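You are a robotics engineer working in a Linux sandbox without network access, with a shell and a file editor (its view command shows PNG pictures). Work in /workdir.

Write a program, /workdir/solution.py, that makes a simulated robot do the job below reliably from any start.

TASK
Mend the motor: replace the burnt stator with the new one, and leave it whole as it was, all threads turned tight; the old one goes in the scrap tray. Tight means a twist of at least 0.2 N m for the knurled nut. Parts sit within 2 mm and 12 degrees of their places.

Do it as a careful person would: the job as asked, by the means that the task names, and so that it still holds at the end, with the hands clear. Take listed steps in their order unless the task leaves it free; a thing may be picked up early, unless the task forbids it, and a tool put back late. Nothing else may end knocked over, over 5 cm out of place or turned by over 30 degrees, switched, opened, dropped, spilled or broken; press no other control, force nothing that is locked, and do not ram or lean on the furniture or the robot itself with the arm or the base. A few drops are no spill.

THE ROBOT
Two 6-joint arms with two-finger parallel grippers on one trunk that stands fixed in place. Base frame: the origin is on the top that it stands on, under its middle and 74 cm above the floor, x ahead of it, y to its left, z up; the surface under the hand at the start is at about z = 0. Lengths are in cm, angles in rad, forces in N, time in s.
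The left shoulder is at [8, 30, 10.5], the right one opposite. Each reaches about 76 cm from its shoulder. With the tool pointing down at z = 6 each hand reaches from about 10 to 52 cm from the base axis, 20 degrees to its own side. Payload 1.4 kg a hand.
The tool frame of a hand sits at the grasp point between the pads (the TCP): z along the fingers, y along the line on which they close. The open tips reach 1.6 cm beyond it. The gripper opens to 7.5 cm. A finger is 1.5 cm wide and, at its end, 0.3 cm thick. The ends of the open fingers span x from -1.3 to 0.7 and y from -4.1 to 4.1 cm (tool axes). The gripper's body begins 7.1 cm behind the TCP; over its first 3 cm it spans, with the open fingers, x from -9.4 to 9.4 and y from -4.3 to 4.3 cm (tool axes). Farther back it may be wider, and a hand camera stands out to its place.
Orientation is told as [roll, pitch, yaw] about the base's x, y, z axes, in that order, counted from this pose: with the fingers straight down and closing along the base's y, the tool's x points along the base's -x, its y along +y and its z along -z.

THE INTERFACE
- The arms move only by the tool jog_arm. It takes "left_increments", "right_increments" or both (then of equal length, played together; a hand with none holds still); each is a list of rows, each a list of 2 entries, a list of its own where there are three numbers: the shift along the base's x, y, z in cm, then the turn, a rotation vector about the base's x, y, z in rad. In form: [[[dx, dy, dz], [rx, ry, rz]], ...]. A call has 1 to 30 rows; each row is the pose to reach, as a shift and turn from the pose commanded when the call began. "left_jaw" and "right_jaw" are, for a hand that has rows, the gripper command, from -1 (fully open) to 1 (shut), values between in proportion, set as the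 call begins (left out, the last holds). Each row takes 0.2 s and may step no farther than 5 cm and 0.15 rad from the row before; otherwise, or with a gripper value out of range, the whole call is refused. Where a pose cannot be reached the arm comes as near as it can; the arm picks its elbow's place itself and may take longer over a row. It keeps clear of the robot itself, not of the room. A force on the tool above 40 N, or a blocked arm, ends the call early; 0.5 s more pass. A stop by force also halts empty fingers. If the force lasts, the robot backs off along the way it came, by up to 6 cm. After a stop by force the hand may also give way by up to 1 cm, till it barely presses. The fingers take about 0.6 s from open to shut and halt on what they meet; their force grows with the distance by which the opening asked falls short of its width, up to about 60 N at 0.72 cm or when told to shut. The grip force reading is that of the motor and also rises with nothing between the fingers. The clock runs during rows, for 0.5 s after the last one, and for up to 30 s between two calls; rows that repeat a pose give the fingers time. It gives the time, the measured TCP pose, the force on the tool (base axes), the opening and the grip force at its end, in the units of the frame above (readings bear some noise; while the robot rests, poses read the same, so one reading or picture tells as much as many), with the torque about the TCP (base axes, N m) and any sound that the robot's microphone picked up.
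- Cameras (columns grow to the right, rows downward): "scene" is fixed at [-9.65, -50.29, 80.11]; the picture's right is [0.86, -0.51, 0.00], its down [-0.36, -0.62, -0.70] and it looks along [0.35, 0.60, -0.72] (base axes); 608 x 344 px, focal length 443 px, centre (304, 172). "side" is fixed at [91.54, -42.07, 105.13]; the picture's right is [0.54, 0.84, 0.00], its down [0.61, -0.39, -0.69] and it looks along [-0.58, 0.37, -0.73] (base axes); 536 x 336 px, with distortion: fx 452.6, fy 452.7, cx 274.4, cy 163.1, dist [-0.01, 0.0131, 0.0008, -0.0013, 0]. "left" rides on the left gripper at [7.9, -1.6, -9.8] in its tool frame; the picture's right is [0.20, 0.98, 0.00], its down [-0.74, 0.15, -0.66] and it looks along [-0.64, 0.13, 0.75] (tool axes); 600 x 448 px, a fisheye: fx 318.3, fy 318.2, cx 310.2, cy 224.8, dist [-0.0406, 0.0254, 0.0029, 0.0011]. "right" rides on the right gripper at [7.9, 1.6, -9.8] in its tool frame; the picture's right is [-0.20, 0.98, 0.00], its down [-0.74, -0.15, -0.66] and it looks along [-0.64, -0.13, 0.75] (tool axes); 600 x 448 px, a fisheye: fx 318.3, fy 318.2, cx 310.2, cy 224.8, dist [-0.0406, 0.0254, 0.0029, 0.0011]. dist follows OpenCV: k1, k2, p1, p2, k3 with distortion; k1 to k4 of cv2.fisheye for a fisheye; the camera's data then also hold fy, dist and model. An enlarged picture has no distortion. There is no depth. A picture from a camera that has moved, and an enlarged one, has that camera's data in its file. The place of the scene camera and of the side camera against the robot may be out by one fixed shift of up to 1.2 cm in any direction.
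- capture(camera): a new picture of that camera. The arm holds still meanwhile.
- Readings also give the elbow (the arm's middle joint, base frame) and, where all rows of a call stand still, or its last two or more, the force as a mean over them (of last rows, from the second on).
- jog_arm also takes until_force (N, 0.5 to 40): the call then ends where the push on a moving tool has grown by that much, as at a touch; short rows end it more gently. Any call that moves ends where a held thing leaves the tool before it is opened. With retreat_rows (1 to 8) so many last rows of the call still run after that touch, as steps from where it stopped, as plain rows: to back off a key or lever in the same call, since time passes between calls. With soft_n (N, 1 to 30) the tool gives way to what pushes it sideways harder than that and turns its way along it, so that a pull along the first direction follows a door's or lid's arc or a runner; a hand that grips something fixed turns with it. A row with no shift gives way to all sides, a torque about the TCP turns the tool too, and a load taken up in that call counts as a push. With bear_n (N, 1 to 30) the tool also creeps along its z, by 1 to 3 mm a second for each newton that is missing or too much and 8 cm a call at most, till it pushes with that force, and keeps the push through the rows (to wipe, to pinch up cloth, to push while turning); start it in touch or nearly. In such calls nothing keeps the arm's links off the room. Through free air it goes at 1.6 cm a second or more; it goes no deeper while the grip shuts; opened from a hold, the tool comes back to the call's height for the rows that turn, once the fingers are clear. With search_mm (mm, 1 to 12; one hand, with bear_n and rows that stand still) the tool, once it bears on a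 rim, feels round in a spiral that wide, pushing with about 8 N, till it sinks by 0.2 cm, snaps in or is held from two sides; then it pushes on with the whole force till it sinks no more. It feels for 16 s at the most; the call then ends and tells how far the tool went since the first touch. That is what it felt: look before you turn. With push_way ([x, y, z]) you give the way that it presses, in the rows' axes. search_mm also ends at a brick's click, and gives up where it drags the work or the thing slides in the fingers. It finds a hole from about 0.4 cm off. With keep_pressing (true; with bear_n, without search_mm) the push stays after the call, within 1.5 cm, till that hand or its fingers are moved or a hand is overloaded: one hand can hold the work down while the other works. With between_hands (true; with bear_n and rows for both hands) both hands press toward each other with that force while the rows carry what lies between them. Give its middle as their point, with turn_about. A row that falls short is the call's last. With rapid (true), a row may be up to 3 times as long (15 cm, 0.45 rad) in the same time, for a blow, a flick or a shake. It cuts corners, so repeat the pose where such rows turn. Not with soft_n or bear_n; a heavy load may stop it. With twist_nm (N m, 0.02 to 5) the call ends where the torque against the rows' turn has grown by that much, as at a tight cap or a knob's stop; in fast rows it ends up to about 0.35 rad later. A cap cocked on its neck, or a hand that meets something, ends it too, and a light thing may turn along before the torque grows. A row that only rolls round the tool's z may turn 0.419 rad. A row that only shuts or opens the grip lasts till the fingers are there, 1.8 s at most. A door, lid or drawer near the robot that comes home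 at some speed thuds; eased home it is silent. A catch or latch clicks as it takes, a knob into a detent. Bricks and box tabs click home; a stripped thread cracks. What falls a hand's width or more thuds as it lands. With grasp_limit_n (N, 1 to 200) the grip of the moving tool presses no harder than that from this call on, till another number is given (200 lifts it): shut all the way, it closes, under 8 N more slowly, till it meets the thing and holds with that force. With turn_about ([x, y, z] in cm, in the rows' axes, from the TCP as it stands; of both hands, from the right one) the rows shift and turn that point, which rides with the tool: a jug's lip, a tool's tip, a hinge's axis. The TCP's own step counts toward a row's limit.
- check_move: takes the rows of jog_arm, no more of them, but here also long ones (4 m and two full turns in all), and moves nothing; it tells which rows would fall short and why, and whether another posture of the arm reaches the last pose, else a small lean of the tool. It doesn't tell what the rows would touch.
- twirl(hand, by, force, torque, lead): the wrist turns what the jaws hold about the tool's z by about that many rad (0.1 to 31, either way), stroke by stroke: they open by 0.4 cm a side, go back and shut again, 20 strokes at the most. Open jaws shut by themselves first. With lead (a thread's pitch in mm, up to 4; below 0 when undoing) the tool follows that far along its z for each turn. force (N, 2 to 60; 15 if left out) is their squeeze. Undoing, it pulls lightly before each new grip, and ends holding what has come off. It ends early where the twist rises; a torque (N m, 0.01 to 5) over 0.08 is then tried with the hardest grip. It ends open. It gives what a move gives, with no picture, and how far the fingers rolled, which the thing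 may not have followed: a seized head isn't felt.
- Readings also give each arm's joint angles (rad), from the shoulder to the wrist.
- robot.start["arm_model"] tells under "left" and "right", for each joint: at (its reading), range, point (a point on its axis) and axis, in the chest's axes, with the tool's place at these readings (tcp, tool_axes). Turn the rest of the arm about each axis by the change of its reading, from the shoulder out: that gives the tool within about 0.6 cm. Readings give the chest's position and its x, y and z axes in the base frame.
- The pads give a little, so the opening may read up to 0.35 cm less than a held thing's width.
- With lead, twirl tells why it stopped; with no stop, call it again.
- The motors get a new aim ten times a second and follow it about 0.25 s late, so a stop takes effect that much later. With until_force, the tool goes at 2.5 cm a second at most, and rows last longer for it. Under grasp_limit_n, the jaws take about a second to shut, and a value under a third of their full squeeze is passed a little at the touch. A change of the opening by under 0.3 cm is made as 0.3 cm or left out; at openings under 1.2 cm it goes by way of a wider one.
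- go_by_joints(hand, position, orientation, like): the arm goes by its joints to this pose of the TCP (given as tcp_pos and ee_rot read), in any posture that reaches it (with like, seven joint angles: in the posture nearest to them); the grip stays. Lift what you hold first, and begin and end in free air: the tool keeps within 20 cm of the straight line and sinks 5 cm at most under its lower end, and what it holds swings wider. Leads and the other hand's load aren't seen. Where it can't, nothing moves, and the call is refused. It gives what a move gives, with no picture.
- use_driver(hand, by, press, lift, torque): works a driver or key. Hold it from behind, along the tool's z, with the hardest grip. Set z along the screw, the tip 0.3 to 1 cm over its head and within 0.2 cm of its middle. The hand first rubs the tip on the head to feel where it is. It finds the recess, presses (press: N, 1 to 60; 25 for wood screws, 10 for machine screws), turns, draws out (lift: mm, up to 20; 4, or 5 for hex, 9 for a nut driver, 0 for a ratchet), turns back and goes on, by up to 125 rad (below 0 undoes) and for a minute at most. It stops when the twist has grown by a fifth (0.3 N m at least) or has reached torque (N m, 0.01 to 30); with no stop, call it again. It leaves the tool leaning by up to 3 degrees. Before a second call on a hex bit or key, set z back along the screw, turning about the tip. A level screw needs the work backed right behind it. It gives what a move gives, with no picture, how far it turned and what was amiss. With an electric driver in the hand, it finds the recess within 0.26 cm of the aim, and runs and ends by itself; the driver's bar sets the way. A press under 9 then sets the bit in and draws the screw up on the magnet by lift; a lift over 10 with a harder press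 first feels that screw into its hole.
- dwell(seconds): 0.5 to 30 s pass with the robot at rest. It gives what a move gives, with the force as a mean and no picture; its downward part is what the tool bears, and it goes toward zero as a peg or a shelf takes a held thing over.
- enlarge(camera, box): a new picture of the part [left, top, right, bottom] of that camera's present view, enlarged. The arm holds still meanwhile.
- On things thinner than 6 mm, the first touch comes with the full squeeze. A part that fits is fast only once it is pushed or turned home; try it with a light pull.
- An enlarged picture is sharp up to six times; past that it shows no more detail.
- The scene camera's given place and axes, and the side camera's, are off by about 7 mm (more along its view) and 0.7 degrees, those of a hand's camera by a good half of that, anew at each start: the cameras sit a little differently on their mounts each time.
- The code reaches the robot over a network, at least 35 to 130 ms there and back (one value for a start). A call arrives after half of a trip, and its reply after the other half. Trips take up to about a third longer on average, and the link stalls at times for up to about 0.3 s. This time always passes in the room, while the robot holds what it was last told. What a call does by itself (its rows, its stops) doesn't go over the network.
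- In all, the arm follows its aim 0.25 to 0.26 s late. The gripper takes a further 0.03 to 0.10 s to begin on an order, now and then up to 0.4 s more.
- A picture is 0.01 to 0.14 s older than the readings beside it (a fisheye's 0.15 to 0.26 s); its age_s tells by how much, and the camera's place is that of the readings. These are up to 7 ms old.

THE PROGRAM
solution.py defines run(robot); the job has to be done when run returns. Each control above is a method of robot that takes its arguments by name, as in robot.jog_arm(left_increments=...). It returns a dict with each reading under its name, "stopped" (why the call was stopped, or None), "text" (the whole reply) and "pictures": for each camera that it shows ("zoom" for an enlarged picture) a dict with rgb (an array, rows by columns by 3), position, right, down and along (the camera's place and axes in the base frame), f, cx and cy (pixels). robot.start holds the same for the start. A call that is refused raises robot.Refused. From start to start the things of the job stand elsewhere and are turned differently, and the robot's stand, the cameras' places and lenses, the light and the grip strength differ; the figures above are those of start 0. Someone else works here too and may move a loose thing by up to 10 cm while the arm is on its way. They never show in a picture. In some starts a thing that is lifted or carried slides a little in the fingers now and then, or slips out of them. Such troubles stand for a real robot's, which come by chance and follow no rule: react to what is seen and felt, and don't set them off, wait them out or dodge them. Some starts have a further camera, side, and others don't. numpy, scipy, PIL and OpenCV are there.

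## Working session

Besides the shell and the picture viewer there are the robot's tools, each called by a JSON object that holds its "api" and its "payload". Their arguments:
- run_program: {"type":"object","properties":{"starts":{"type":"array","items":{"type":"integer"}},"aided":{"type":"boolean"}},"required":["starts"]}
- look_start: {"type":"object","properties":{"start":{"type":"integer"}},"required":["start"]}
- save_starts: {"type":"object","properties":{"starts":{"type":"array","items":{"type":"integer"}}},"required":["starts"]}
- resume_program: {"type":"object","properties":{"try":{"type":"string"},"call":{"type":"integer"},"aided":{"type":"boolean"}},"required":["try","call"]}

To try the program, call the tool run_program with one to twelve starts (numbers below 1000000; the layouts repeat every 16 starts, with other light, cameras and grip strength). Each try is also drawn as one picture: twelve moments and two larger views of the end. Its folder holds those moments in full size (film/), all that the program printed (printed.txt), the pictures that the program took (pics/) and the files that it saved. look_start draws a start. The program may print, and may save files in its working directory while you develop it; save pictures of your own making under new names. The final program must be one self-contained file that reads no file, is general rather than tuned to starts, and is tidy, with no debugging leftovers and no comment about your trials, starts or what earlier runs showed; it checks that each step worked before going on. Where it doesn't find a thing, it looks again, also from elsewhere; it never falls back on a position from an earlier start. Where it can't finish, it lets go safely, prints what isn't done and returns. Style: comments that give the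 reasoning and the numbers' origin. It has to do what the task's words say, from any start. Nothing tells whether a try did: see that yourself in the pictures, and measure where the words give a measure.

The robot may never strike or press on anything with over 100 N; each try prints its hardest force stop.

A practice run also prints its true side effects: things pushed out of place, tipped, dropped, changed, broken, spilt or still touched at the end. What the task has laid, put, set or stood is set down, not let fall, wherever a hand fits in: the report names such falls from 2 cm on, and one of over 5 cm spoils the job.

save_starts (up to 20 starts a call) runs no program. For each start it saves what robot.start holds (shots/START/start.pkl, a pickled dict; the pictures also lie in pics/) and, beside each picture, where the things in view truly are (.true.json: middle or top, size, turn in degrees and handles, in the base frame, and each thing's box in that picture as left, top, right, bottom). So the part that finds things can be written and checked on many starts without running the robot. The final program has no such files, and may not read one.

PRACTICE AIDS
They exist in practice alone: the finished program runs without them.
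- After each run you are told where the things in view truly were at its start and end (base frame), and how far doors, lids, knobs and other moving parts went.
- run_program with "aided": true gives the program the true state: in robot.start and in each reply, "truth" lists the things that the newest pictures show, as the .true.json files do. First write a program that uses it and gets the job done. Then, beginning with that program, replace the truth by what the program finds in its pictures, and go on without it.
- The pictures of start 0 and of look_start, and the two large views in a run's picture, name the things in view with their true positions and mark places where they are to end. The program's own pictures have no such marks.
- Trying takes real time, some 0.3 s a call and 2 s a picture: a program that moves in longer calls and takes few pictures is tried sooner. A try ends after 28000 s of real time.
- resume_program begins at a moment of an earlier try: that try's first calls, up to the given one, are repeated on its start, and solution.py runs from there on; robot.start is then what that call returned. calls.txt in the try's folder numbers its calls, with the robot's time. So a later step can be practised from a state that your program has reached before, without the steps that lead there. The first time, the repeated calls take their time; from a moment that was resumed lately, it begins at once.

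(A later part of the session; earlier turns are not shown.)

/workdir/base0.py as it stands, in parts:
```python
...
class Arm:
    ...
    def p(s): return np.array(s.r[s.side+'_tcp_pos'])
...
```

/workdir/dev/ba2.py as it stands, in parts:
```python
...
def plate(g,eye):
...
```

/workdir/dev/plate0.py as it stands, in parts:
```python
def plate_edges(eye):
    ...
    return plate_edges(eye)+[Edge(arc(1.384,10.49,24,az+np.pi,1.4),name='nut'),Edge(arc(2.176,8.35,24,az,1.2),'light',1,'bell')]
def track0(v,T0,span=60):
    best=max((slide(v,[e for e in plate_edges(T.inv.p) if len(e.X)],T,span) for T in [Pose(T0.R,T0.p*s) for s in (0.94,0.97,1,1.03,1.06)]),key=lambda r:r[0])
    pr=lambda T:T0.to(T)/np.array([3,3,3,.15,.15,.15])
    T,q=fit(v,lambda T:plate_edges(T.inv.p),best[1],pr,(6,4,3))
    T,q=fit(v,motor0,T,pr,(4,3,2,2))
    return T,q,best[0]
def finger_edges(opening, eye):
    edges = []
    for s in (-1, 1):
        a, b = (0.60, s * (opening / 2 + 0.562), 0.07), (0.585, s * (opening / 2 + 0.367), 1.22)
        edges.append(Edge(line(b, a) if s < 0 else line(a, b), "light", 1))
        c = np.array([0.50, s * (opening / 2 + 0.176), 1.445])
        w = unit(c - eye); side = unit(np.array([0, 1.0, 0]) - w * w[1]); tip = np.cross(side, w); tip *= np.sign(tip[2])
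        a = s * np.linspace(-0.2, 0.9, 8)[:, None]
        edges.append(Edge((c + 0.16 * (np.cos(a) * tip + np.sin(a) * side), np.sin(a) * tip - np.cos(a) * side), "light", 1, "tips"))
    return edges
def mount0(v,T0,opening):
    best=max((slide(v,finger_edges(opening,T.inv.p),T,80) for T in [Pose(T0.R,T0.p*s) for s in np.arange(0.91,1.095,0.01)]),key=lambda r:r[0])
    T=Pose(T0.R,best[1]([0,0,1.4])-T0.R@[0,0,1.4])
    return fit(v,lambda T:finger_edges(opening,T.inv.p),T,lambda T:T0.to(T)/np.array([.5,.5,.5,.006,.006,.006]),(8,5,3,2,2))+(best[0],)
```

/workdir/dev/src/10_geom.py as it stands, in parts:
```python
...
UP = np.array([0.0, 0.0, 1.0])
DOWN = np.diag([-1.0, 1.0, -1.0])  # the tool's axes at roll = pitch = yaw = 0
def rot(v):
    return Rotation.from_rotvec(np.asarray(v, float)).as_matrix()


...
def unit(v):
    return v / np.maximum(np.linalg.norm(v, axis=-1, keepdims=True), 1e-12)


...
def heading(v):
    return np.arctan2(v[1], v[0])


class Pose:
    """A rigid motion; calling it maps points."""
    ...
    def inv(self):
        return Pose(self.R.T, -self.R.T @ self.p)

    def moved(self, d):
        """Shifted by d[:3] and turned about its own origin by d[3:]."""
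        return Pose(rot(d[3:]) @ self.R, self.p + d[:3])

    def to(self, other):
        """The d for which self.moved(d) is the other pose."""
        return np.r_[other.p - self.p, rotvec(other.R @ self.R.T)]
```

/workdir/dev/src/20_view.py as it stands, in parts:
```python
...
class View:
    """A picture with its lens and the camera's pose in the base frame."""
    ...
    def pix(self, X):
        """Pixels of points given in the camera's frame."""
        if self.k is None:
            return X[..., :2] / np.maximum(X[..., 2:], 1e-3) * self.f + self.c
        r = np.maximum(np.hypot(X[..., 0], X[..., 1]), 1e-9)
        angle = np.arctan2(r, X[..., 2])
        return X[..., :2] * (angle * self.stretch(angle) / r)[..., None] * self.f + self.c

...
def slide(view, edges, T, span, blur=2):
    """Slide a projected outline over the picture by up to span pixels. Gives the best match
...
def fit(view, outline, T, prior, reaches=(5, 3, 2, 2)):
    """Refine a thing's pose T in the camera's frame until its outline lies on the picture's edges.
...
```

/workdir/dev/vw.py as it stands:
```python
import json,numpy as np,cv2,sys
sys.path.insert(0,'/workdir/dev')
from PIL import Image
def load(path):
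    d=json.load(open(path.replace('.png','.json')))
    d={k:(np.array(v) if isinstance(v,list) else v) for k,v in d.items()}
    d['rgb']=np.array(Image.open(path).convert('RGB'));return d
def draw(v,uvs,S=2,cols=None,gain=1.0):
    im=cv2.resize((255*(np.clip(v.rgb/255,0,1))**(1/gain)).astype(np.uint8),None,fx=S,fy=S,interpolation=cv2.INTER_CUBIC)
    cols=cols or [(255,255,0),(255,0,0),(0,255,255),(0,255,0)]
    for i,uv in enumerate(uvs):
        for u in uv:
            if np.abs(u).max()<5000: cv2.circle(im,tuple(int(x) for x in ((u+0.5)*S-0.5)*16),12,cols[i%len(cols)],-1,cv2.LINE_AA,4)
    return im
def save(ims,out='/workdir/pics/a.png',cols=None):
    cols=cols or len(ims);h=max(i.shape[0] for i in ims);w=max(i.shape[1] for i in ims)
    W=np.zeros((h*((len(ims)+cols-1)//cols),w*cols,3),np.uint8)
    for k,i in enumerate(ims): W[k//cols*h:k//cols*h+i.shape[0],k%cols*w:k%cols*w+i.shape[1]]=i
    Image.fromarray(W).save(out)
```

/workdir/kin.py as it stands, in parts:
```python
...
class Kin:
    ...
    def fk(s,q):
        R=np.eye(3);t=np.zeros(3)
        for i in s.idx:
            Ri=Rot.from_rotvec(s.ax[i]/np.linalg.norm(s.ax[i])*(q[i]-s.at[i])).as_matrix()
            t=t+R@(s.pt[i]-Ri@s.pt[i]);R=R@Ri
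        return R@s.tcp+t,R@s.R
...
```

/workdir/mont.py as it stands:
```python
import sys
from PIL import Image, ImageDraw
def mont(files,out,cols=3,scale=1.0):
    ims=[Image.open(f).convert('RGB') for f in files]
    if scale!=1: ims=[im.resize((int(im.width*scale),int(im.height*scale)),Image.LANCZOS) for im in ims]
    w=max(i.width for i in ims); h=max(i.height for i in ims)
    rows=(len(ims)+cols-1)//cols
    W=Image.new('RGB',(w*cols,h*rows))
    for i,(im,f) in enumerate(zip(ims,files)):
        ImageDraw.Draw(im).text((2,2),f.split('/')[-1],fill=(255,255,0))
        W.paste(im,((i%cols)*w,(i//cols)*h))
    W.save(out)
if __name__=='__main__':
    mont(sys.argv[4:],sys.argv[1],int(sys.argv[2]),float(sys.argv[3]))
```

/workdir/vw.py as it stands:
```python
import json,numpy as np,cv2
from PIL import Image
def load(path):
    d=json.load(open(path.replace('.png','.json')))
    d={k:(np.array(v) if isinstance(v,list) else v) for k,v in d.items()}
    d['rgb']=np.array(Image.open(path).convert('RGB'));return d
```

```bash
cd /workdir; cat > dev/an1.py <<'EOF'
from vw import *
import pickle,glob,time
exec(open('/workdir/dev/src/10_geom.py').read()+open('/workdir/dev/src/20_view.py').read()+open('/workdir/dev/plate0.py').read())
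np.set_printoptions(suppress=True,linewidth=200)
def tool(r): return Pose(Rotation.from_euler('xyz',r['left_ee_rot']).as_matrix()@DOWN,r['left_tcp_pos'])
out={}
for f in sorted(glob.glob('/workdir/runs/006_*/data.pkl')):
    d=pickle.load(open(f,'rb'));print(f)
    v=View(d['z']);T0=v.pose.inv@tool(d['r0']);t=time.time()
    Mt,q,s=mount0(v,T0,d['r0']['left_opening']);print('mount',T0.inv.p.round(2),(Mt.inv.p-T0.inv.p).round(2),np.degrees(T0.to(Mt)[3:]).round(2),q,s,time.time()-t)
    M=Pose(rot([0,0,np.radians(d['yaw']+90)]),[*d['m'][:2],0]);rows=[]
    for tag,r,pic in d['D']:
        v=View(pic);t=time.time();T,q,s=track0(v,v.pose.inv@M)
        true=M@T.inv@Mt;rd=tool(r);e=rd.to(true)
        az=heading(rd.p-[6,30,0]);Rr=rot([0,0,-az])
        if 'start0' in f or 'start7' in f: print(tag,'e rad,tan,z',(Rr@e[:3]).round(2),np.degrees(Rr@e[3:]).round(2),round(q['all'],2),round(s,2),(v.pose.inv@rd).inv.p.round(2))
        rows.append((r,true.R,true.p,q['all']))
    out[f]=dict(rows=rows,model=d['model'],chest=d['chest'])
pickle.dump(out,open('/workdir/dev/err.pkl','wb'))
EOF
python3 dev/an1.py
```

```text
/workdir/runs/006_start0/data.pkl
mount [ 7.91 -1.63 -9.87] [ 0.18  0.09 -0.14] [ 0.02 -0.02  0.35] {'all': np.float64(1.0), np.str_('tips'): np.float64(1.0)} 0.8713176 0.050100088119506836
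(-8, 4, 15, 0, 0.17) e rad,tan,z [-0.02 -0.17  0.24] [ 0.68 -3.    0.05] 0.91 0.78 [ 7.87 -1.7  -9.89]
(0, 0, 15, 0, 0.17) e rad,tan,z [ 0.15 -0.47  0.27] [ 0.94 -2.75 -0.21] 0.86 0.69 [ 7.84 -1.71 -9.88]
(0, 0, 13, 0, 0.17) e rad,tan,z [ 0.12 -0.49  0.25] [ 0.84 -2.62 -0.25] 0.86 0.69 [ 7.88 -1.7  -9.87]
(0, 0, 15, 0, 0.17) e rad,tan,z [ 0.14 -0.57  0.23] [ 0.94 -2.71 -0.42] 0.86 0.7 [ 7.87 -1.77 -9.93]
(0, 2, 15, 0, 0.17) e rad,tan,z [ 0.09 -0.55  0.25] [ 0.94 -2.72 -0.47] 0.87 0.67 [ 7.86 -1.7  -9.85]
(0, 0, 15, 0, 0.17) e rad,tan,z [ 0.13 -0.45  0.26] [ 0.89 -2.64 -0.35] 0.86 0.68 [ 7.86 -1.7  -9.86]
(0, -2, 15, 0, 0.17) e rad,tan,z [ 0.16 -0.55  0.23] [ 0.85 -2.67 -0.2 ] 0.92 0.74 [ 7.85 -1.71 -9.85]
(0, 0, 15, 0, 0.17) e rad,tan,z [ 0.15 -0.58  0.23] [ 0.75 -2.75 -0.24] 0.88 0.69 [ 7.87 -1.67 -9.85]
(-2, 0, 15, 0, 0.17) e rad,tan,z [ 0.13 -0.62  0.22] [ 0.96 -2.75 -0.4 ] 0.99 0.83 [ 7.87 -1.7  -9.85]
(0, 0, 15, 0, 0.17) e rad,tan,z [ 0.12 -0.62  0.25] [ 0.96 -2.8  -0.38] 0.86 0.7 [ 7.87 -1.72 -9.84]
(0, 0, 13.5, 0.5, 0.17) e rad,tan,z [ 0.09 -0.58  0.22] [ 0.76 -2.84 -0.52] 0.99 0.76 [ 7.89 -1.67 -9.84]
(0, 0, 13.5, 1.0, 0.17) e rad,tan,z [ 0.08 -0.52  0.25] [ 0.87 -3.05 -0.59] 0.77 0.58 [ 7.91 -1.61 -9.84]
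(0, 0, 13.5, 1.5, 0.17) e rad,tan,z [ 0.1  -0.55  0.26] [ 1.12 -3.09 -0.7 ] 0.82 0.68 [ 7.89 -1.63 -9.88]
(0, 0, 13.5, 1.0, 0.17) e rad,tan,z [ 0.08 -0.39  0.18] [ 0.98 -3.01 -0.22] 0.82 0.56 [ 7.93 -1.66 -9.86]
(0, 0, 13.5, 0, 0.17) e rad,tan,z [ 0.1  -0.41  0.24] [ 1.06 -2.77 -0.06] 0.87 0.69 [ 7.87 -1.73 -9.86]
(0, 0, 13.5, -0.5, 0.17) e rad,tan,z [ 0.14 -0.47  0.3 ] [ 1.03 -2.68  0.02] 0.87 0.62 [ 7.81 -1.72 -9.87]
(0, 0, 13.5, -1, 0.17) e rad,tan,z [ 0.16 -0.52  0.28] [ 1.19 -2.74  0.02] 0.83 0.64 [ 7.78 -1.7  -9.86]
(0, 0, 13.5, -1.5, 0.17) e rad,tan,z [ 0.16 -0.53  0.3 ] [ 1.19 -2.75 -0.18] 0.85 0.58 [ 7.76 -1.66 -9.88]
(0, 0, 13.5, -1, 0.17) e rad,tan,z [ 0.17 -0.68  0.25] [ 0.99 -2.64 -0.45] 0.85 0.62 [ 7.79 -1.67 -9.83]
(0, 0, 13.5, 0, 0.17) e rad,tan,z [ 0.12 -0.65  0.23] [ 0.8  -2.72 -0.55] 0.88 0.68 [ 7.86 -1.71 -9.85]
(-10, 0, 14, 0, 0.17) e rad,tan,z [ 0.1  -0.51  0.26] [ 0.92 -2.97 -0.31] 0.84 0.8 [ 7.82 -1.68 -9.86]
(-12, 0, 6, 0, 0.17) e rad,tan,z [ 0.18 -0.27  0.13] [ 0.95 -2.94 -0.34] 0.7 0.57 [ 7.87 -1.7  -9.88]
(-8, 10, 14, -0.5, 0.17) e rad,tan,z [ 0.03 -0.17  0.27] [ 0.7  -2.96 -0.43] 0.75 0.46 [ 7.83 -1.66 -9.88]
(-8, 10, 5, -0.5, 0.17) e rad,tan,z [0.14 0.22 0.03] [-2.11 -2.51 -1.36] 0.6 0.51 [ 7.83 -1.68 -9.87]
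(-8, 10, 14, -0.5, 0.17) e rad,tan,z [ 0.04 -0.11  0.24] [ 0.68 -2.98 -0.38] 0.74 0.47 [ 7.83 -1.74 -9.81]
(-10, -10, 14, 0.5, 0.17) e rad,tan,z [ 0.36 -0.81  0.17] [ 1.24 -2.88 -0.59] 0.85 0.55 [ 7.92 -1.69 -9.89]
(-10, -10, 5, 0.5, 0.17) e rad,tan,z [-0.46 -2.13  1.92] [-0.1  -0.05 -0.53] 0.4 0.41 [ 7.9  -1.67 -9.87]
/workdir/runs/006_start13/data.pkl
mount [ 7.81 -1.55 -9.85] [-0.01 -0.24  0.14] [ 0.07  0.04 -0.31] {'all': np.float64(1.0), np.str_('tips'): np.float64(1.0)} 0.86307365 0.0492250919342041
/workdir/runs/006_start26/data.pkl
mount [ 7.78 -1.62 -9.87] [-0.25  0.2   0.37] [ 0.01  0.02 -0.25] {'all': np.float64(1.0), np.str_('tips'): np.float64(1.0)} 0.87969166 0.04925251007080078
/workdir/runs/006_start7/data.pkl
mount [ 7.86 -1.61 -9.81] [ 0.65 -0.39 -0.64] [0.03 0.02 0.07] {'all': np.float64(1.0), np.str_('tips'): np.float64(1.0)} 0.9092867 0.05135154724121094
(-8, 4, 15, 0, 0.17) e rad,tan,z [-0.03  0.35  0.1 ] [ 0.34  0.55 -2.99] 0.88 0.52 [ 7.82 -1.7  -9.79]
(0, 0, 15, 0, 0.17) e rad,tan,z [ 0.48  2.65 -1.01] [-6.84 -0.93 -3.15] 0.34 0.57 [ 7.78 -1.69 -9.79]
(0, 0, 13, 0, 0.17) e rad,tan,z [ 0.44  1.54 -0.48] [-3.99  0.93 -3.29] 0.51 0.53 [ 7.84 -1.72 -9.78]
(0, 0, 15, 0, 0.17) e rad,tan,z [ 0.36  2.35 -1.01] [-6.04 -1.21 -3.02] 0.35 0.59 [ 7.84 -1.73 -9.77]
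(0, 2, 15, 0, 0.17) e rad,tan,z [ 0.18  1.68 -0.39] [-4.94  0.62 -5.96] 0.41 0.55 [ 7.8  -1.72 -9.78]
(0, 0, 15, 0, 0.17) e rad,tan,z [ 1.11  2.57 -1.08] [-6.13  1.97 -2.34] 0.41 0.57 [ 7.83 -1.74 -9.83]
(0, -2, 15, 0, 0.17) e rad,tan,z [-0.47  1.65 -0.69] [-2.43 -4.28 -0.95] 0.43 0.5 [ 7.83 -1.71 -9.83]
(0, 0, 15, 0, 0.17) e rad,tan,z [-0.05  1.51 -0.52] [-3.91 -1.41 -3.25] 0.45 0.56 [ 7.81 -1.68 -9.8 ]
(-2, 0, 15, 0, 0.17) e rad,tan,z [ 0.09  0.01 -0.03] [ 0.53  0.92 -3.07] 0.99 0.59 [ 7.82 -1.68 -9.79]
(0, 0, 15, 0, 0.17) e rad,tan,z [-0.03  1.67 -0.67] [-4.11 -2.   -3.14] 0.4 0.57 [ 7.77 -1.72 -9.76]
(0, 0, 13.5, 0.5, 0.17) e rad,tan,z [-0.64  1.79 -0.24] [-4.98 -3.05 -3.71] 0.51 0.43 [ 7.83 -1.64 -9.8 ]
(0, 0, 13.5, 1.0, 0.17) e rad,tan,z [-0.14 -0.02  0.05] [ 0.16  0.99 -3.3 ] 0.83 0.52 [ 7.83 -1.6  -9.82]
(0, 0, 13.5, 1.5, 0.17) e rad,tan,z [-0.88  0.78 -1.09] [ 0.14 -0.22 -0.68] 0.41 0.56 [ 7.88 -1.57 -9.8 ]
(0, 0, 13.5, 1.0, 0.17) e rad,tan,z [-0.24  0.14  0.03] [ 0.14  1.21 -2.89] 0.84 0.53 [ 7.87 -1.63 -9.8 ]
(0, 0, 13.5, 0, 0.17) e rad,tan,z [ 0.65  2.42 -1.22] [-6.47 -0.79 -3.18] 0.34 0.57 [ 7.79 -1.72 -9.82]
(0, 0, 13.5, -0.5, 0.17) e rad,tan,z [ 0.24  0.52 -1.55] [-3.44 -1.22 -2.57] 0.4 0.46 [ 7.73 -1.69 -9.78]
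(0, 0, 13.5, -1, 0.17) e rad,tan,z [0.17 0.24 0.02] [ 0.67  0.67 -2.59] 0.93 0.55 [ 7.72 -1.66 -9.75]
(0, 0, 13.5, -1.5, 0.17) e rad,tan,z [0.28 0.06 0.05] [ 0.46  0.12 -2.62] 0.85 0.54 [ 7.66 -1.65 -9.77]
(0, 0, 13.5, -1, 0.17) e rad,tan,z [ 0.18 -0.08 -0.05] [ 0.23  0.53 -3.8 ] 0.96 0.39 [ 7.75 -1.7  -9.74]
(0, 0, 13.5, 0, 0.17) e rad,tan,z [-0.04  0.06  0.03] [ 0.55  0.98 -3.93] 0.88 0.54 [ 7.8  -1.72 -9.78]
(-10, 0, 14, 0, 0.17) e rad,tan,z [-0.    0.64 -1.53] [-1.35 -4.19 -1.62] 0.39 0.51 [ 7.83 -1.73 -9.79]
(-12, 0, 6, 0, 0.17) e rad,tan,z [0.08 0.22 0.07] [ 0.54  0.8  -3.44] 0.65 0.47 [ 7.81 -1.72 -9.82]
(-8, 10, 14, -0.5, 0.17) e rad,tan,z [ 0.23 -0.01  0.06] [ 0.38  0.5  -3.13] 0.78 0.49 [ 7.78 -1.68 -9.76]
(-8, 10, 5, -0.5, 0.17) e rad,tan,z [ 0.1  -0.07  0.07] [ 0.79 -0.45 -2.12] 0.51 0.5 [ 7.78 -1.72 -9.78]
(-8, 10, 14, -0.5, 0.17) e rad,tan,z [0.23 0.18 0.05] [ 0.3   0.28 -3.33] 0.75 0.43 [ 7.77 -1.69 -9.78]
(-10, -10, 14, 0.5, 0.17) e rad,tan,z [-0.22  0.18 -0.09] [ 0.5   1.08 -3.32] 0.87 0.49 [ 7.85 -1.66 -9.82]
(-10, -10, 5, 0.5, 0.17) e rad,tan,z [ 1.1   1.34 -1.4 ] [ 2.83  0.94 -2.63] 0.46 0.39 [ 7.85 -1.67 -9.78]
```

```bash
cd /workdir; python3 - <<'EOF'
s=open('dev/plate0.py').read()
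a=s.index('def track0');b=s.index('def finger_edges')
s=s[:a]+'''def track0(v,T0,span=60):
    H=[Pose(T0.R@rot([0,0,y]),T0.p*s) for s in (0.94,0.97,1,1.03,1.06) for y in np.arange(-0.12,0.121,0.04)]
    H=sorted((slide(v,[e for e in plate_edges(T.inv.p) if len(e.X)],T,span) for T in H),key=lambda r:-r[0])[:4]
    pr=lambda T:T0.to(T)/np.array([3,3,3,.15,.15,.15]);out=[]
    for s,T in H:
        T,q=fit(v,lambda T:plate_edges(T.inv.p),T,pr,(8,6,4,3))
        T,q=fit(v,motor0,T,pr,(4,3,2,2));out.append((T,q,s))
    return max(out,key=lambda r:r[1]['all'])
'''+s[b:]
open('dev/plate0.py','w').write(s)
s=open('dev/an1.py').read().replace("if 'start0' in f or 'start7' in f: print","if 0: print")
open('dev/an1.py','w').write(s)
EOF
time python3 dev/an1.py >/dev/null; cat > dev/an2.py <<'EOF'
import sys;sys.path.insert(0,'/workdir')
import pickle,numpy as np
from kin import Kin
exec(open('/workdir/dev/src/10_geom.py').read())
np.set_printoptions(suppress=True,linewidth=200)
for f,d in pickle.load(open('/workdir/dev/err.pkl','rb')).items():
    k=Kin(d['model']['left'],np.array(d['chest']));print(f,[round(float(r[3]),2) for r in d['rows']])
    A=[];b=[];prev=None;S=[];fk=[];s=np.zeros(6)
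    for r,R,p,q in d['rows']:
        qq=np.array(r['left_joint angles']);p0,R0=k.fk(qq);P0=Pose(R0,p0)
        rd=Pose(Rotation.from_euler('xyz',r['left_ee_rot']).as_matrix()@DOWN,r['left_tcp_pos']);fk.append(P0.to(rd))
        J=np.column_stack([P0.to(Pose(*k.fk(qq+1e-4*np.eye(7)[i])[::-1]))/1e-4 for i in k.idx])
        if prev is not None: dq=(qq-prev)[k.idx];s=np.where(abs(dq)>0.008,np.sign(dq),s)
        prev=qq
        if q<0.65: continue
        A.append(J);b.append(rd.to(Pose(R,p)));S.append(s.copy())
    A=np.array(A);b=np.array(b);S=np.array(S);W=np.array([1,1,1,20,20,20.])
    print('  read-fk mean',np.mean(fk,0).round(3),'sd',np.std(fk,0).round(3))
    I=np.tile(np.eye(6)[:,[0,1,2,5]],(len(A),1,1))
    for name,M in(('const',np.concatenate([A,I],2)),('+backlash',np.concatenate([A,I,A*S[:,None,:]],2))):
        Mw=(M*W[None,:,None]).reshape(-1,M.shape[2]);reg=np.diag([0.3]*6+[0.05]*3+[2]+[1]*(M.shape[2]-10))
        x=np.linalg.lstsq(np.vstack([Mw,reg]),np.r_[(b*W).ravel(),np.zeros(len(reg))],rcond=None)[0];r=b-M@x
        print('  ',name,'dq deg',np.degrees(x[:6]).round(1),x[6:10].round(2),np.degrees(x[10:]).round(2),'res',r.std(0)[:3].round(3),np.degrees(r.std(0)[3:]).round(2),'max',abs(r[:,:3]).max().round(2))
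EOF
python3 dev/an2.py
```

```text
/workdir/runs/006_start0/data.pkl [0.91, 0.86, 0.86, 0.86, 0.87, 0.86, 0.92, 0.88, 0.99, 0.86, 0.99, 0.76, 0.83, 0.81, 0.88, 0.88, 0.84, 0.85, 0.86, 0.88, 0.84, 0.71, 0.75, 0.64, 0.74, 0.86, 0.5]
  read-fk mean [-0.008  0.008 -0.008  0.     0.    -0.   ] sd [0.02  0.018 0.023 0.001 0.001 0.001]
   const dq deg [ 0.8 -0.3 -0.2 -2.3  1.   0.2] [-0.99  0.2   0.03  0.  ] [] res [0.05  0.067 0.025] [0.17 0.12 0.19] max 0.12
   +backlash dq deg [ 0.8 -0.2 -0.3 -2.3  1.   0.2] [-1.01  0.24  0.    0.  ] [-0.1  -0.   -0.   -0.02 -0.08 -0.1 ] res [0.036 0.05  0.024] [0.17 0.11 0.13] max 0.11
/workdir/runs/006_start13/data.pkl [0.88, 1.0, 0.99, 1.0, 0.98, 1.0, 0.94, 0.98, 0.93, 0.99, 0.91, 0.81, 0.87, 0.84, 0.99, 0.91, 0.88, 0.97, 0.87, 0.99, 0.92, 0.66, 0.87, 0.59, 0.84, 0.97, 0.63]
  read-fk mean [ 0.014  0.014 -0.019 -0.     0.     0.   ] sd [0.018 0.02  0.022 0.001 0.001 0.001]
   const dq deg [ 0.2 -0.6  0.3  4.6 -0.1 -1.7] [ 1.98 -0.02 -0.39  0.02] [] res [0.051 0.091 0.047] [0.26 0.26 0.29] max 0.21
   +backlash dq deg [ 0.2 -0.5 -0.1  4.9 -0.1 -1.8] [ 1.92 -0.01 -0.53  0.02] [-0.12 -0.01 -0.   -0.09 -0.1  -0.16] res [0.049 0.068 0.049] [0.27 0.24 0.17] max 0.15
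/workdir/runs/006_start26/data.pkl [0.85, 0.86, 0.86, 0.9, 0.89, 0.88, 0.94, 0.89, 1.0, 0.91, 0.97, 0.81, 0.81, 0.82, 0.9, 0.85, 0.97, 0.92, 0.97, 0.9, 0.89, 0.78, 0.75, 0.5, 0.75, 0.98, 0.56]
  read-fk mean [-0.004 -0.003  0.007 -0.    -0.     0.   ] sd [0.021 0.018 0.019 0.001 0.001 0.001]
   const dq deg [ 0.1  0.2 -1.2  4.4  0.3 -1.5] [ 1.15 -0.22 -0.6   0.02] [] res [0.067 0.077 0.045] [0.26 0.35 0.29] max 0.16
   +backlash dq deg [ 0.1  0.2 -1.9  5.   0.3 -1.6] [ 1.15 -0.22 -0.88  0.02] [-0.12  0.   -0.01 -0.07 -0.18 -0.15] res [0.06  0.05  0.046] [0.27 0.31 0.2 ] max 0.16
/workdir/runs/006_start7/data.pkl [0.89, 0.89, 0.93, 0.9, 0.86, 0.88, 0.96, 0.9, 0.99, 0.91, 0.95, 0.84, 0.81, 0.84, 0.89, 0.82, 0.93, 0.85, 0.96, 0.9, 0.95, 0.65, 0.79, 0.56, 0.75, 0.87, 0.52]
  read-fk mean [-0.008 -0.003 -0.021 -0.     0.    -0.   ] sd [0.018 0.02  0.032 0.001 0.001 0.001]
   const dq deg [ 0.2  0.1 -0.4  1.   0.1 -3. ] [ 0.28 -0.11 -0.06 -0.  ] [] res [0.08  0.115 0.051] [0.16 0.14 0.35] max 0.2
   +backlash dq deg [ 0.4  0.5 -0.2  0.6  0.1 -2.8] [ 0.2   0.07  0.19 -0.  ] [-0.16 -0.03 -0.   -0.03 -0.12 -0.2 ] res [0.044 0.082 0.055] [0.16 0.15 0.22] max 0.2
real	0m27.001s
user	0m27.049s
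sys	0m0.132s
```

```bash
cd /workdir
cat > dev/src/30_hand.py <<'EOF'


class Hand:
    """One arm. Poses given to it and read from it are true ones: the difference to the motors'
    readings is learnt from pictures of the motor's plate."""

    def __init__(self, robot, side):
        self.robot, self.side = robot, side
        model, chest = robot.start["arm_model"][side], np.array(robot.start["chest position"])
        real = [i for i, axis in enumerate(model["axis"]) if any(axis)]
        self.points, self.axes = np.array(model["point"])[real] + chest, unit(np.array(model["axis"])[real])
        self.at, self.limits = np.array(model["at"])[real], np.array(model["range"])[real]
        self.home = Pose(np.array(model["tool_axes"]).T, model["tcp"] + chest)
        self.real, self.base = real, self.points[0] * [1, 1, 0]
        self.take(robot.start)
        self.lens = View(robot.start["pictures"][side])
        self.mount = self.lens.pose.inv @ self.read  # the tool in the camera's frame
        # Shift and turn from the read pose to the true one. Gravity bends the arm in its own
        # plane, so in axes that swing with that plane they stay the same within 2 mm and 0.5 deg.
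        self.error = np.zeros(6)

    def take(self, reply):
        self.reply = reply
        self.read = Pose(Rotation.from_euler("xyz", reply[self.side + "_ee_rot"]).as_matrix() @ DOWN,
                         reply[self.side + "_tcp_pos"])
        self.opening = reply[self.side + "_opening"]
        self.joints = np.array(reply[self.side + "_joint angles"])[self.real]

    def bearing(self, p):
        return heading(p - self.base)

    def plane(self, p):
        return np.kron(np.eye(2), rot(UP * self.bearing(p)))

    @property
    def pose(self):
        return self.read.moved(self.plane(self.read.p) @ self.error)

    def as_read(self, pose):
        return pose.moved(-self.plane(pose.p) @ self.error)

    def learn(self, pose):
        self.error = self.plane(self.read.p).T @ self.read.to(pose)

    def kinematics(self, q):
        """Tool pose and Jacobian at joint angles q."""
        chain, points, axes = Pose(), [], []
        for point, axis, turn in zip(self.points, self.axes, q - self.at):
            points.append(chain(point))
            axes.append(chain.R @ axis)
            R = rot(axis * turn)
            chain = chain @ Pose(R, point - R @ point)
        tool = chain @ self.home
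        return tool, np.vstack([np.cross(axes, tool.p - points).T, np.transpose(axes)])

    def slack(self, pose):
        """How far (rad) the joints stay from their ends and the elbow from stretching; < 0: out of reach."""
        goal, q = self.as_read(pose), self.at.copy()
        q[0] += self.axes[0][2] * (self.bearing(goal.p) - self.bearing(self.home.p))
        scale = np.array([1, 1, 1, 20, 20, 20.0])
        for _ in range(30):
            tool, J = self.kinematics(q)
            miss, J = tool.to(goal) * scale, J * scale[:, None]
            if np.linalg.norm(miss) < 0.02:
                return min((q - self.limits[:, 0]).min(), (self.limits[:, 1] - q).min(), q[2] - 0.45)
            step = np.linalg.solve(J.T @ J + 0.5 * np.eye(6), J.T @ miss)
            q = q + step * min(1, 0.5 / np.abs(step).max())
        return -1.0

    def jog(self, rows, **options):
        if "opening" in options:
            options[self.side + "_jaw"] = float(np.clip(1 - options.pop("opening") / 3.75, -1, 1))
        rows = [[[float(v) for v in row[:3]], [float(v) for v in row[3:]]] for row in rows]
        self.take(self.robot.jog_arm(**{self.side + "_increments": rows}, **options))
        return self.reply

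    def follow(self, poses, start=None, step=3.0, turn=0.14, hold=0, **options):
        """Pass through true poses. Rows count from the last command, so whatever the arm lags
        behind that is carried along, unless start says where the last command was aimed."""
        start = self.as_read(start) if start else self.read
        path = [start]
        for goal in map(self.as_read, poses):
            first, d = path[-1], path[-1].to(goal)
            n = int(np.ceil(max(np.linalg.norm(d[:3]) / step, np.linalg.norm(d[3:]) / turn, 1e-6)))
            path += [first.moved(d * (i + 1) / n) for i in range(n)]
        path += [path[-1]] * hold
        for i in range(0, len(path) - 1, 30):
            self.jog([path[i].to(p) for p in path[i + 1:i + 31]], **options)
            if self.reply["stopped"]:
                break
        return self.reply["stopped"]

    def settle(self, goal, within=0.1, tries=5, **options):
        """Joint friction leaves the tool up to 3 mm short, so the rest is asked for again."""
        for _ in range(tries):
            miss = self.pose.to(goal)
            if np.linalg.norm(miss[:3]) < within and np.linalg.norm(miss[3:]) < within / 10:
                return True
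            self.follow([goal], **options)
        return False

    def jaws(self, opening, force=None):
        options = {} if force is None else {"grasp_limit_n": float(force)}
        self.jog([np.zeros(6)] * 2, opening=opening, **options)

    def picture(self, about=None, radius=0.0):
        """A picture of the hand's camera, enlarged round a ball if one is given."""
        camera = self.pose @ self.mount.inv
        if about is None:
            view = View(self.robot.capture(camera=self.side)["pictures"][self.side])
        else:
            centre = camera.inv(about)
            half = np.clip(self.lens.f[0] * radius / np.linalg.norm(centre), 40, 200)
            size = np.array([self.lens.w, self.lens.h])
            u, v = np.clip(self.lens.pix(centre), half, size - half)
            box = [int(u - half), int(v - half), int(u + half), int(v + half)]
            view = View(self.robot.enlarge(camera=self.side, box=box)["pictures"]["zoom"])
        view.told, view.pose = view.pose, camera
        return view
EOF
cat > dev/dbg.py <<'EOF'

import pickle as _pk
np.set_printoptions(suppress=True,linewidth=200,precision=3)
def log(*a):
    with open('log.txt','a') as f: print(*a,file=f)
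def truth(r,name):
    for t in r.get('truth',[]):
        if name in t['name']: return t
def tt(r,name):
    t=truth(r,name)
    return f"{name} {t['centre']} y{t['yaw']} t{t['tilt']}" if t else ''
def show(h,tag=''):
    r=h.reply;s=h.side;P=h.pose
    log(tag,r['clock'],P.p.round(2),np.degrees(Rotation.from_matrix(P.R@DOWN).as_euler('xyz')).round(1),'F',r[s+'_force'],'T',r[s+'_wrist_torque'],'o',r[s+'_opening'],r[s+'_gripper_force'],r['stopped'] or '',[(k,v) for k,v in r.items() if 'reach' in k or 'sound' in k or 'hear' in k] or '')
def upright(p,yaw,pitch=0.17): return Pose(rot([0,0,yaw])@rot([0,-pitch,0])@DOWN,p)
EOF
cat > dev/exp0.py <<'EOF'
def calib(H):
    v=H.picture(H.pose([0,0,0.8]),5.2)
    H.mount,q,s=mount0(v,v.told.inv@H.read,H.opening);log('mount',H.mount.inv.p,q['all'],s)
def sight(H,M,first=False,model=None):
    v=H.picture();T0=v.pose.inv@M
    if first: T,q,s=track0(v,T0)
    else:
        f=model or (lambda T:plate_edges(T.inv.p))
        T=slide(v,[e for e in f(T0) if len(e.X)],T0,10,1)[1]
        T,q=fit(v,f,T,lambda T:T0.to(T)/np.array([.5,.5,.5,.02,.02,.02]),(4,3,2,2))
    before=H.pose
    if q['all']>0.5: H.learn(M@T.inv@H.mount)
    d=before.to(H.pose);log('  sight',round(q['all'],2),d[:3].round(2),np.degrees(d[3:]).round(2))
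    return v
def grip_pose(c,yaw,pitch=0.17):
    P=upright([0,0,0],yaw,pitch);return Pose(P.R,np.array(c)-P.R@[0,0,1.6])
EOF
cat > dev/exp.py <<'EOF'
def run(robot):
    L=Hand(robot,'left');t=truth(robot.start,'nut');M=Pose(rot([0,0,np.radians(t['yaw']+90)]),[*t['centre'][:2],0])
    az=L.bearing(M.p)
    L.follow([upright([24,32,14],0.5)],hold=1);calib(L)
    sc=View(robot.start['pictures']['scene']);u=sc.pix(sc.pose.inv(L.pose([0,0,-7])))
    robot.enlarge(camera='scene',box=[int(u[0]-80),max(0,int(u[1]-60)),int(u[0]+80),int(u[1]+60)])
    L.follow([grip_pose(M.p+[0,0,13],az)]);sight(L,M,True)
    L.settle(grip_pose(M.p+[0,0,12.5],az));sight(L,M)
    L.follow([grip_pose(M.p+[0,0,12.5],az-1.1)],opening=4.2)
    z=9.35
    for k in range(4):
        G=grip_pose(M.p+[0,0,z],az-1.1)
        L.settle(G,step=1);sight(L,M);L.settle(G,0.07,3);show(L,'at')
        L.jaws(0,25);show(L,'shut')
        if k==0: L.picture(L.pose([0,0,1]),2.6)
        P0=L.pose
        for j in range(2):
            L.follow([grip_pose(M.p+[0,0,z],az-1.1+1.1*j+a) for a in np.arange(1,9)/8*1.1],start=grip_pose(M.p+[0,0,z],az-1.1+1.1*j));show(L,'turned')
            sight(L,M);r=robot.capture(camera='scene');log(tt(r,'nut'))
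        L.picture(L.pose([0,0,1]),2.6)
        L.jaws(4.2);show(L,'open')
        L.follow([grip_pose(M.p+[0,0,z],az+1.1-a) for a in np.arange(1,17)/16*2.2]);show(L,'back')
EOF
cat > dev/b0.sh <<'EOF'
cd /workdir; cat dev/src/10_geom.py dev/src/20_view.py dev/src/30_hand.py dev/plate0.py dev/dbg.py dev/exp0.py dev/exp.py > solution.py; python3 -m py_compile solution.py
EOF
sh dev/b0.sh
```

```text
(no output)
```

{"api": "run_program", "payload": {"starts": [2], "aided": true}}

```text
start 2: the program ran to its end; ended at 83 s after 85 calls; force stops 0; side effects: none; picture: runs/007_start2/film.png
truly, at the start (base frame, cm): new stator middle [37.8, 5.7, 1.1], turned -178.0 degrees; brass spacer middle [36.0, 18.0, 7.0], turned -90.0 degrees; purple rotor bell middle [36.0, 18.0, 6.1], turned -90.0 degrees; red collar middle [36.0, 18.0, 8.7], turned -90.0 degrees; knurled nut middle [36.0, 18.0, 9.8], turned -90.0 degrees; burnt stator middle [36.0, 18.0, 5.4], turned -90.0 degrees; mend scrap top [35.7, -16.4, 0.4], turned -79.0 degrees; leaflet middle [57.1, 33.0, 13.3], turned -93.0 degrees; scrap tray middle [35.7, -16.4, 1.1], turned -79.0 degrees
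truly, at the end (base frame, cm): new stator middle [37.8, 5.7, 1.1], turned -178.0 degrees; brass spacer middle [36.0, 18.0, 7.0], turned -90.0 degrees; purple rotor bell middle [36.0, 18.0, 6.2], turned -90.0 degrees; red collar middle [36.0, 18.0, 8.8], turned -89.0 degrees; knurled nut middle [36.0, 18.0, 10.0], turned 48.0 degrees; burnt stator middle [36.0, 18.0, 5.4], turned -90.0 degrees; mend scrap top [35.7, -16.4, 0.4], turned -79.0 degrees; scrap tray middle [35.7, -16.4, 1.1], turned -79.0 degrees; leaflet middle [57.1, 33.0, 13.3], turned -93.0 degrees
```

```bash
cd /workdir; d=$(ls -d runs/* | tail -1); cat $d/log.txt; python3 mont.py pics/a.png 4 0.75 $d/pics/*zoom.png
```

```text
mount [  8.197  -1.676 -10.067] 1.0 0.9042879
  sight 0.96 [-0.11 -0.4   0.3 ] [-1.39 -3.39 -1.92]
  sight 1.0 [-0.03 -0.07 -0.09] [ 0.01 -0.06 -0.18]
  sight 0.89 [ 0.15 -0.26 -0.  ] [-0.17  0.05 -0.04]
at 17.9 [35.87 18.47 10.96] [  0.1  -9.6 -84.7] F [-1.6, 0.5, -1.4] T [0.06, 0.02, 0.04] o 4.2 0.1  
shut 19.6 [35.98 18.45 10.94] [  0.3  -9.7 -84.9] F [-0.5, 0.5, 0.8] T [-0.04, -0.06, 0.04] o 2.64 25.6  
turned 21.9 [35.68 18.02 10.98] [ -0.  -10.  -22.5] F [-3.4, 0.3, 0.3] T [0.18, -0.1, -0.09] o 2.64 26.2  
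  sight 1.0 [-0.18  0.18 -0.  ] [ 0.18 -0.16 -0.33]
nut [36.0, 18.0, 9.9] y-28.0 t0
turned 24.4 [35.73 17.68 10.99] [-0.3 -9.7 40.3] F [-1.1, -2.0, -0.5] T [0.15, 0.03, -0.07] o 2.64 26.0  
  sight 0.88 [-0.15 -0.03  0.  ] [-0.07  0.19  0.16]
nut [36.0, 18.0, 9.9] y36.0 t0
open 25.9 [35.45 17.81 11.09] [ 0.4 -9.7 40.7] F [-2.1, -0.2, -1.5] T [-0.03, -0.04, -0.01] o 4.22 0.1  
back 29.7 [36.03 18.63 10.98] [  0.3  -9.7 -84.2] F [-3.9, 1.5, -2.6] T [0.05, -0.07, 0.05] o 4.22 0.0  
  sight 0.9 [ 0.39 -0.01  0.01] [-0.15 -0.15  0.31]
at 36.2 [35.89 18.36 10.78] [ -0.4  -9.5 -84.6] F [-0.7, -0.1, -1.8] T [-0.02, 0.0, 0.0] o 4.22 0.1  
shut 38.2 [36.08 18.36 10.95] [  0.1  -9.6 -85.1] F [0.3, -0.4, -0.4] T [0.05, -0.1, 0.01] o 2.62 20.7  
turned 40.4 [35.94 18.02 10.97] [  0.6 -10.2 -22.9] F [3.3, -1.3, -0.4] T [-0.04, 0.07, -0.12] o 2.62 21.1  
  sight 1.0 [-0.22  0.11 -0.  ] [ 0.13 -0.   -0.2 ]
nut [36.0, 18.0, 9.9] y98.0 t0
turned 42.8 [35.86 17.86 10.97] [  0.  -10.6  40.3] F [-2.4, 2.2, 0.3] T [0.19, -0.03, -0.08] o 2.62 20.5  
  sight 0.78 [-0.11 -0.03  0.02] [ 0.02 -0.01 -0.3 ]
nut [36.0, 18.0, 9.9] y161.0 t0
open 44.4 [35.43 17.97 11.01] [  0.7 -10.2  39.9] F [-2.3, 0.4, -1.3] T [0.03, -0.1, -0.04] o 4.22 0.0  
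back 48.3 [36.03 18.44 11.3 ] [  0.   -9.1 -83.9] F [-5.6, 2.7, -3.5] T [0.04, -0.07, 0.01] o 4.22 0.1  
  sight 0.9 [ 0.32 -0.09 -0.05] [-0.11  0.11  0.52]
at 54.1 [36.   18.25 10.99] [  0.1  -9.8 -84.7] F [2.2, -1.1, 0.6] T [0.01, 0.01, 0.01] o 4.22 0.0  
shut 55.9 [36.02 18.29 11.01] [  0.3  -9.7 -84.9] F [0.2, -0.2, 0.5] T [0.04, 0.05, 0.0] o 2.64 26.6  
turned 58.3 [35.89 18.05 11.03] [  0.5 -10.2 -22.6] F [-2.9, 1.0, 0.5] T [-0.06, -0.01, -0.1] o 2.64 26.5  
  sight 1.0 [-0.22  0.09  0.04] [ 0.17 -0.1  -0.58]
nut [36.0, 18.0, 9.9] y-138.0 t0
turned 60.7 [35.8  17.82 11.04] [ -0.1 -10.6  39.8] F [-5.2, 0.5, -0.5] T [0.09, -0.13, -0.08] o 2.62 25.4  
  sight 0.81 [-0.15 -0.07  0.03] [-0.12 -0.12  0.1 ]
nut [36.0, 18.0, 10.0] y-76.0 t0
open 62.2 [35.34 17.84 11.14] [  0.3 -10.2  40. ] F [-3.0, 0.4, -0.8] T [-0.02, -0.04, -0.05] o 4.22 0.0  
back 66.0 [36.06 18.49 10.96] [  0.4  -9.4 -84. ] F [1.9, 0.0, 0.3] T [0.05, 0.06, 0.07] o 4.22 0.0  
  sight 0.93 [ 0.36  0.05 -0.06] [-0.14  0.09  0.49]
at 70.9 [35.97 18.18 10.82] [ -0.2  -9.7 -85. ] F [3.5, -1.1, 1.6] T [-0.01, -0.04, -0.01] o 4.22 0.1  
shut 72.7 [36.02 18.22 10.82] [  0.2  -9.8 -85.1] F [-0.5, -1.0, 0.3] T [0.09, 0.06, 0.02] o 2.64 27.0  
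turned 74.9 [36.02 18.   10.82] [  0.4 -10.7 -22.6] F [3.4, -1.8, 0.6] T [-0.08, 0.18, -0.12] o 2.64 26.2  
  sight 1.0 [-0.18  0.08  0.04] [ 0.11 -0.04 -0.33]
nut [36.0, 18.0, 10.0] y-14.0 t0
turned 77.4 [35.97 17.92 10.84] [ -0.3 -11.2  40.3] F [1.9, -0.6, -0.7] T [0.1, 0.05, -0.02] o 2.64 26.5  
  sight 0.78 [-0.13 -0.    0.04] [-0.04  0.09  0.04]
nut [36.0, 18.0, 10.0] y48.0 t0
open 78.9 [35.41 17.89 10.92] [  0.2 -10.3  40.6] F [-0.4, 0.3, -0.3] T [0.01, -0.08, -0.02] o 4.22 0.1  
back 82.7 [36.01 18.41 11.02] [  0.3  -9.2 -84.2] F [1.2, 0.8, 1.2] T [0.06, -0.01, 0.02] o 4.22 0.1  
```

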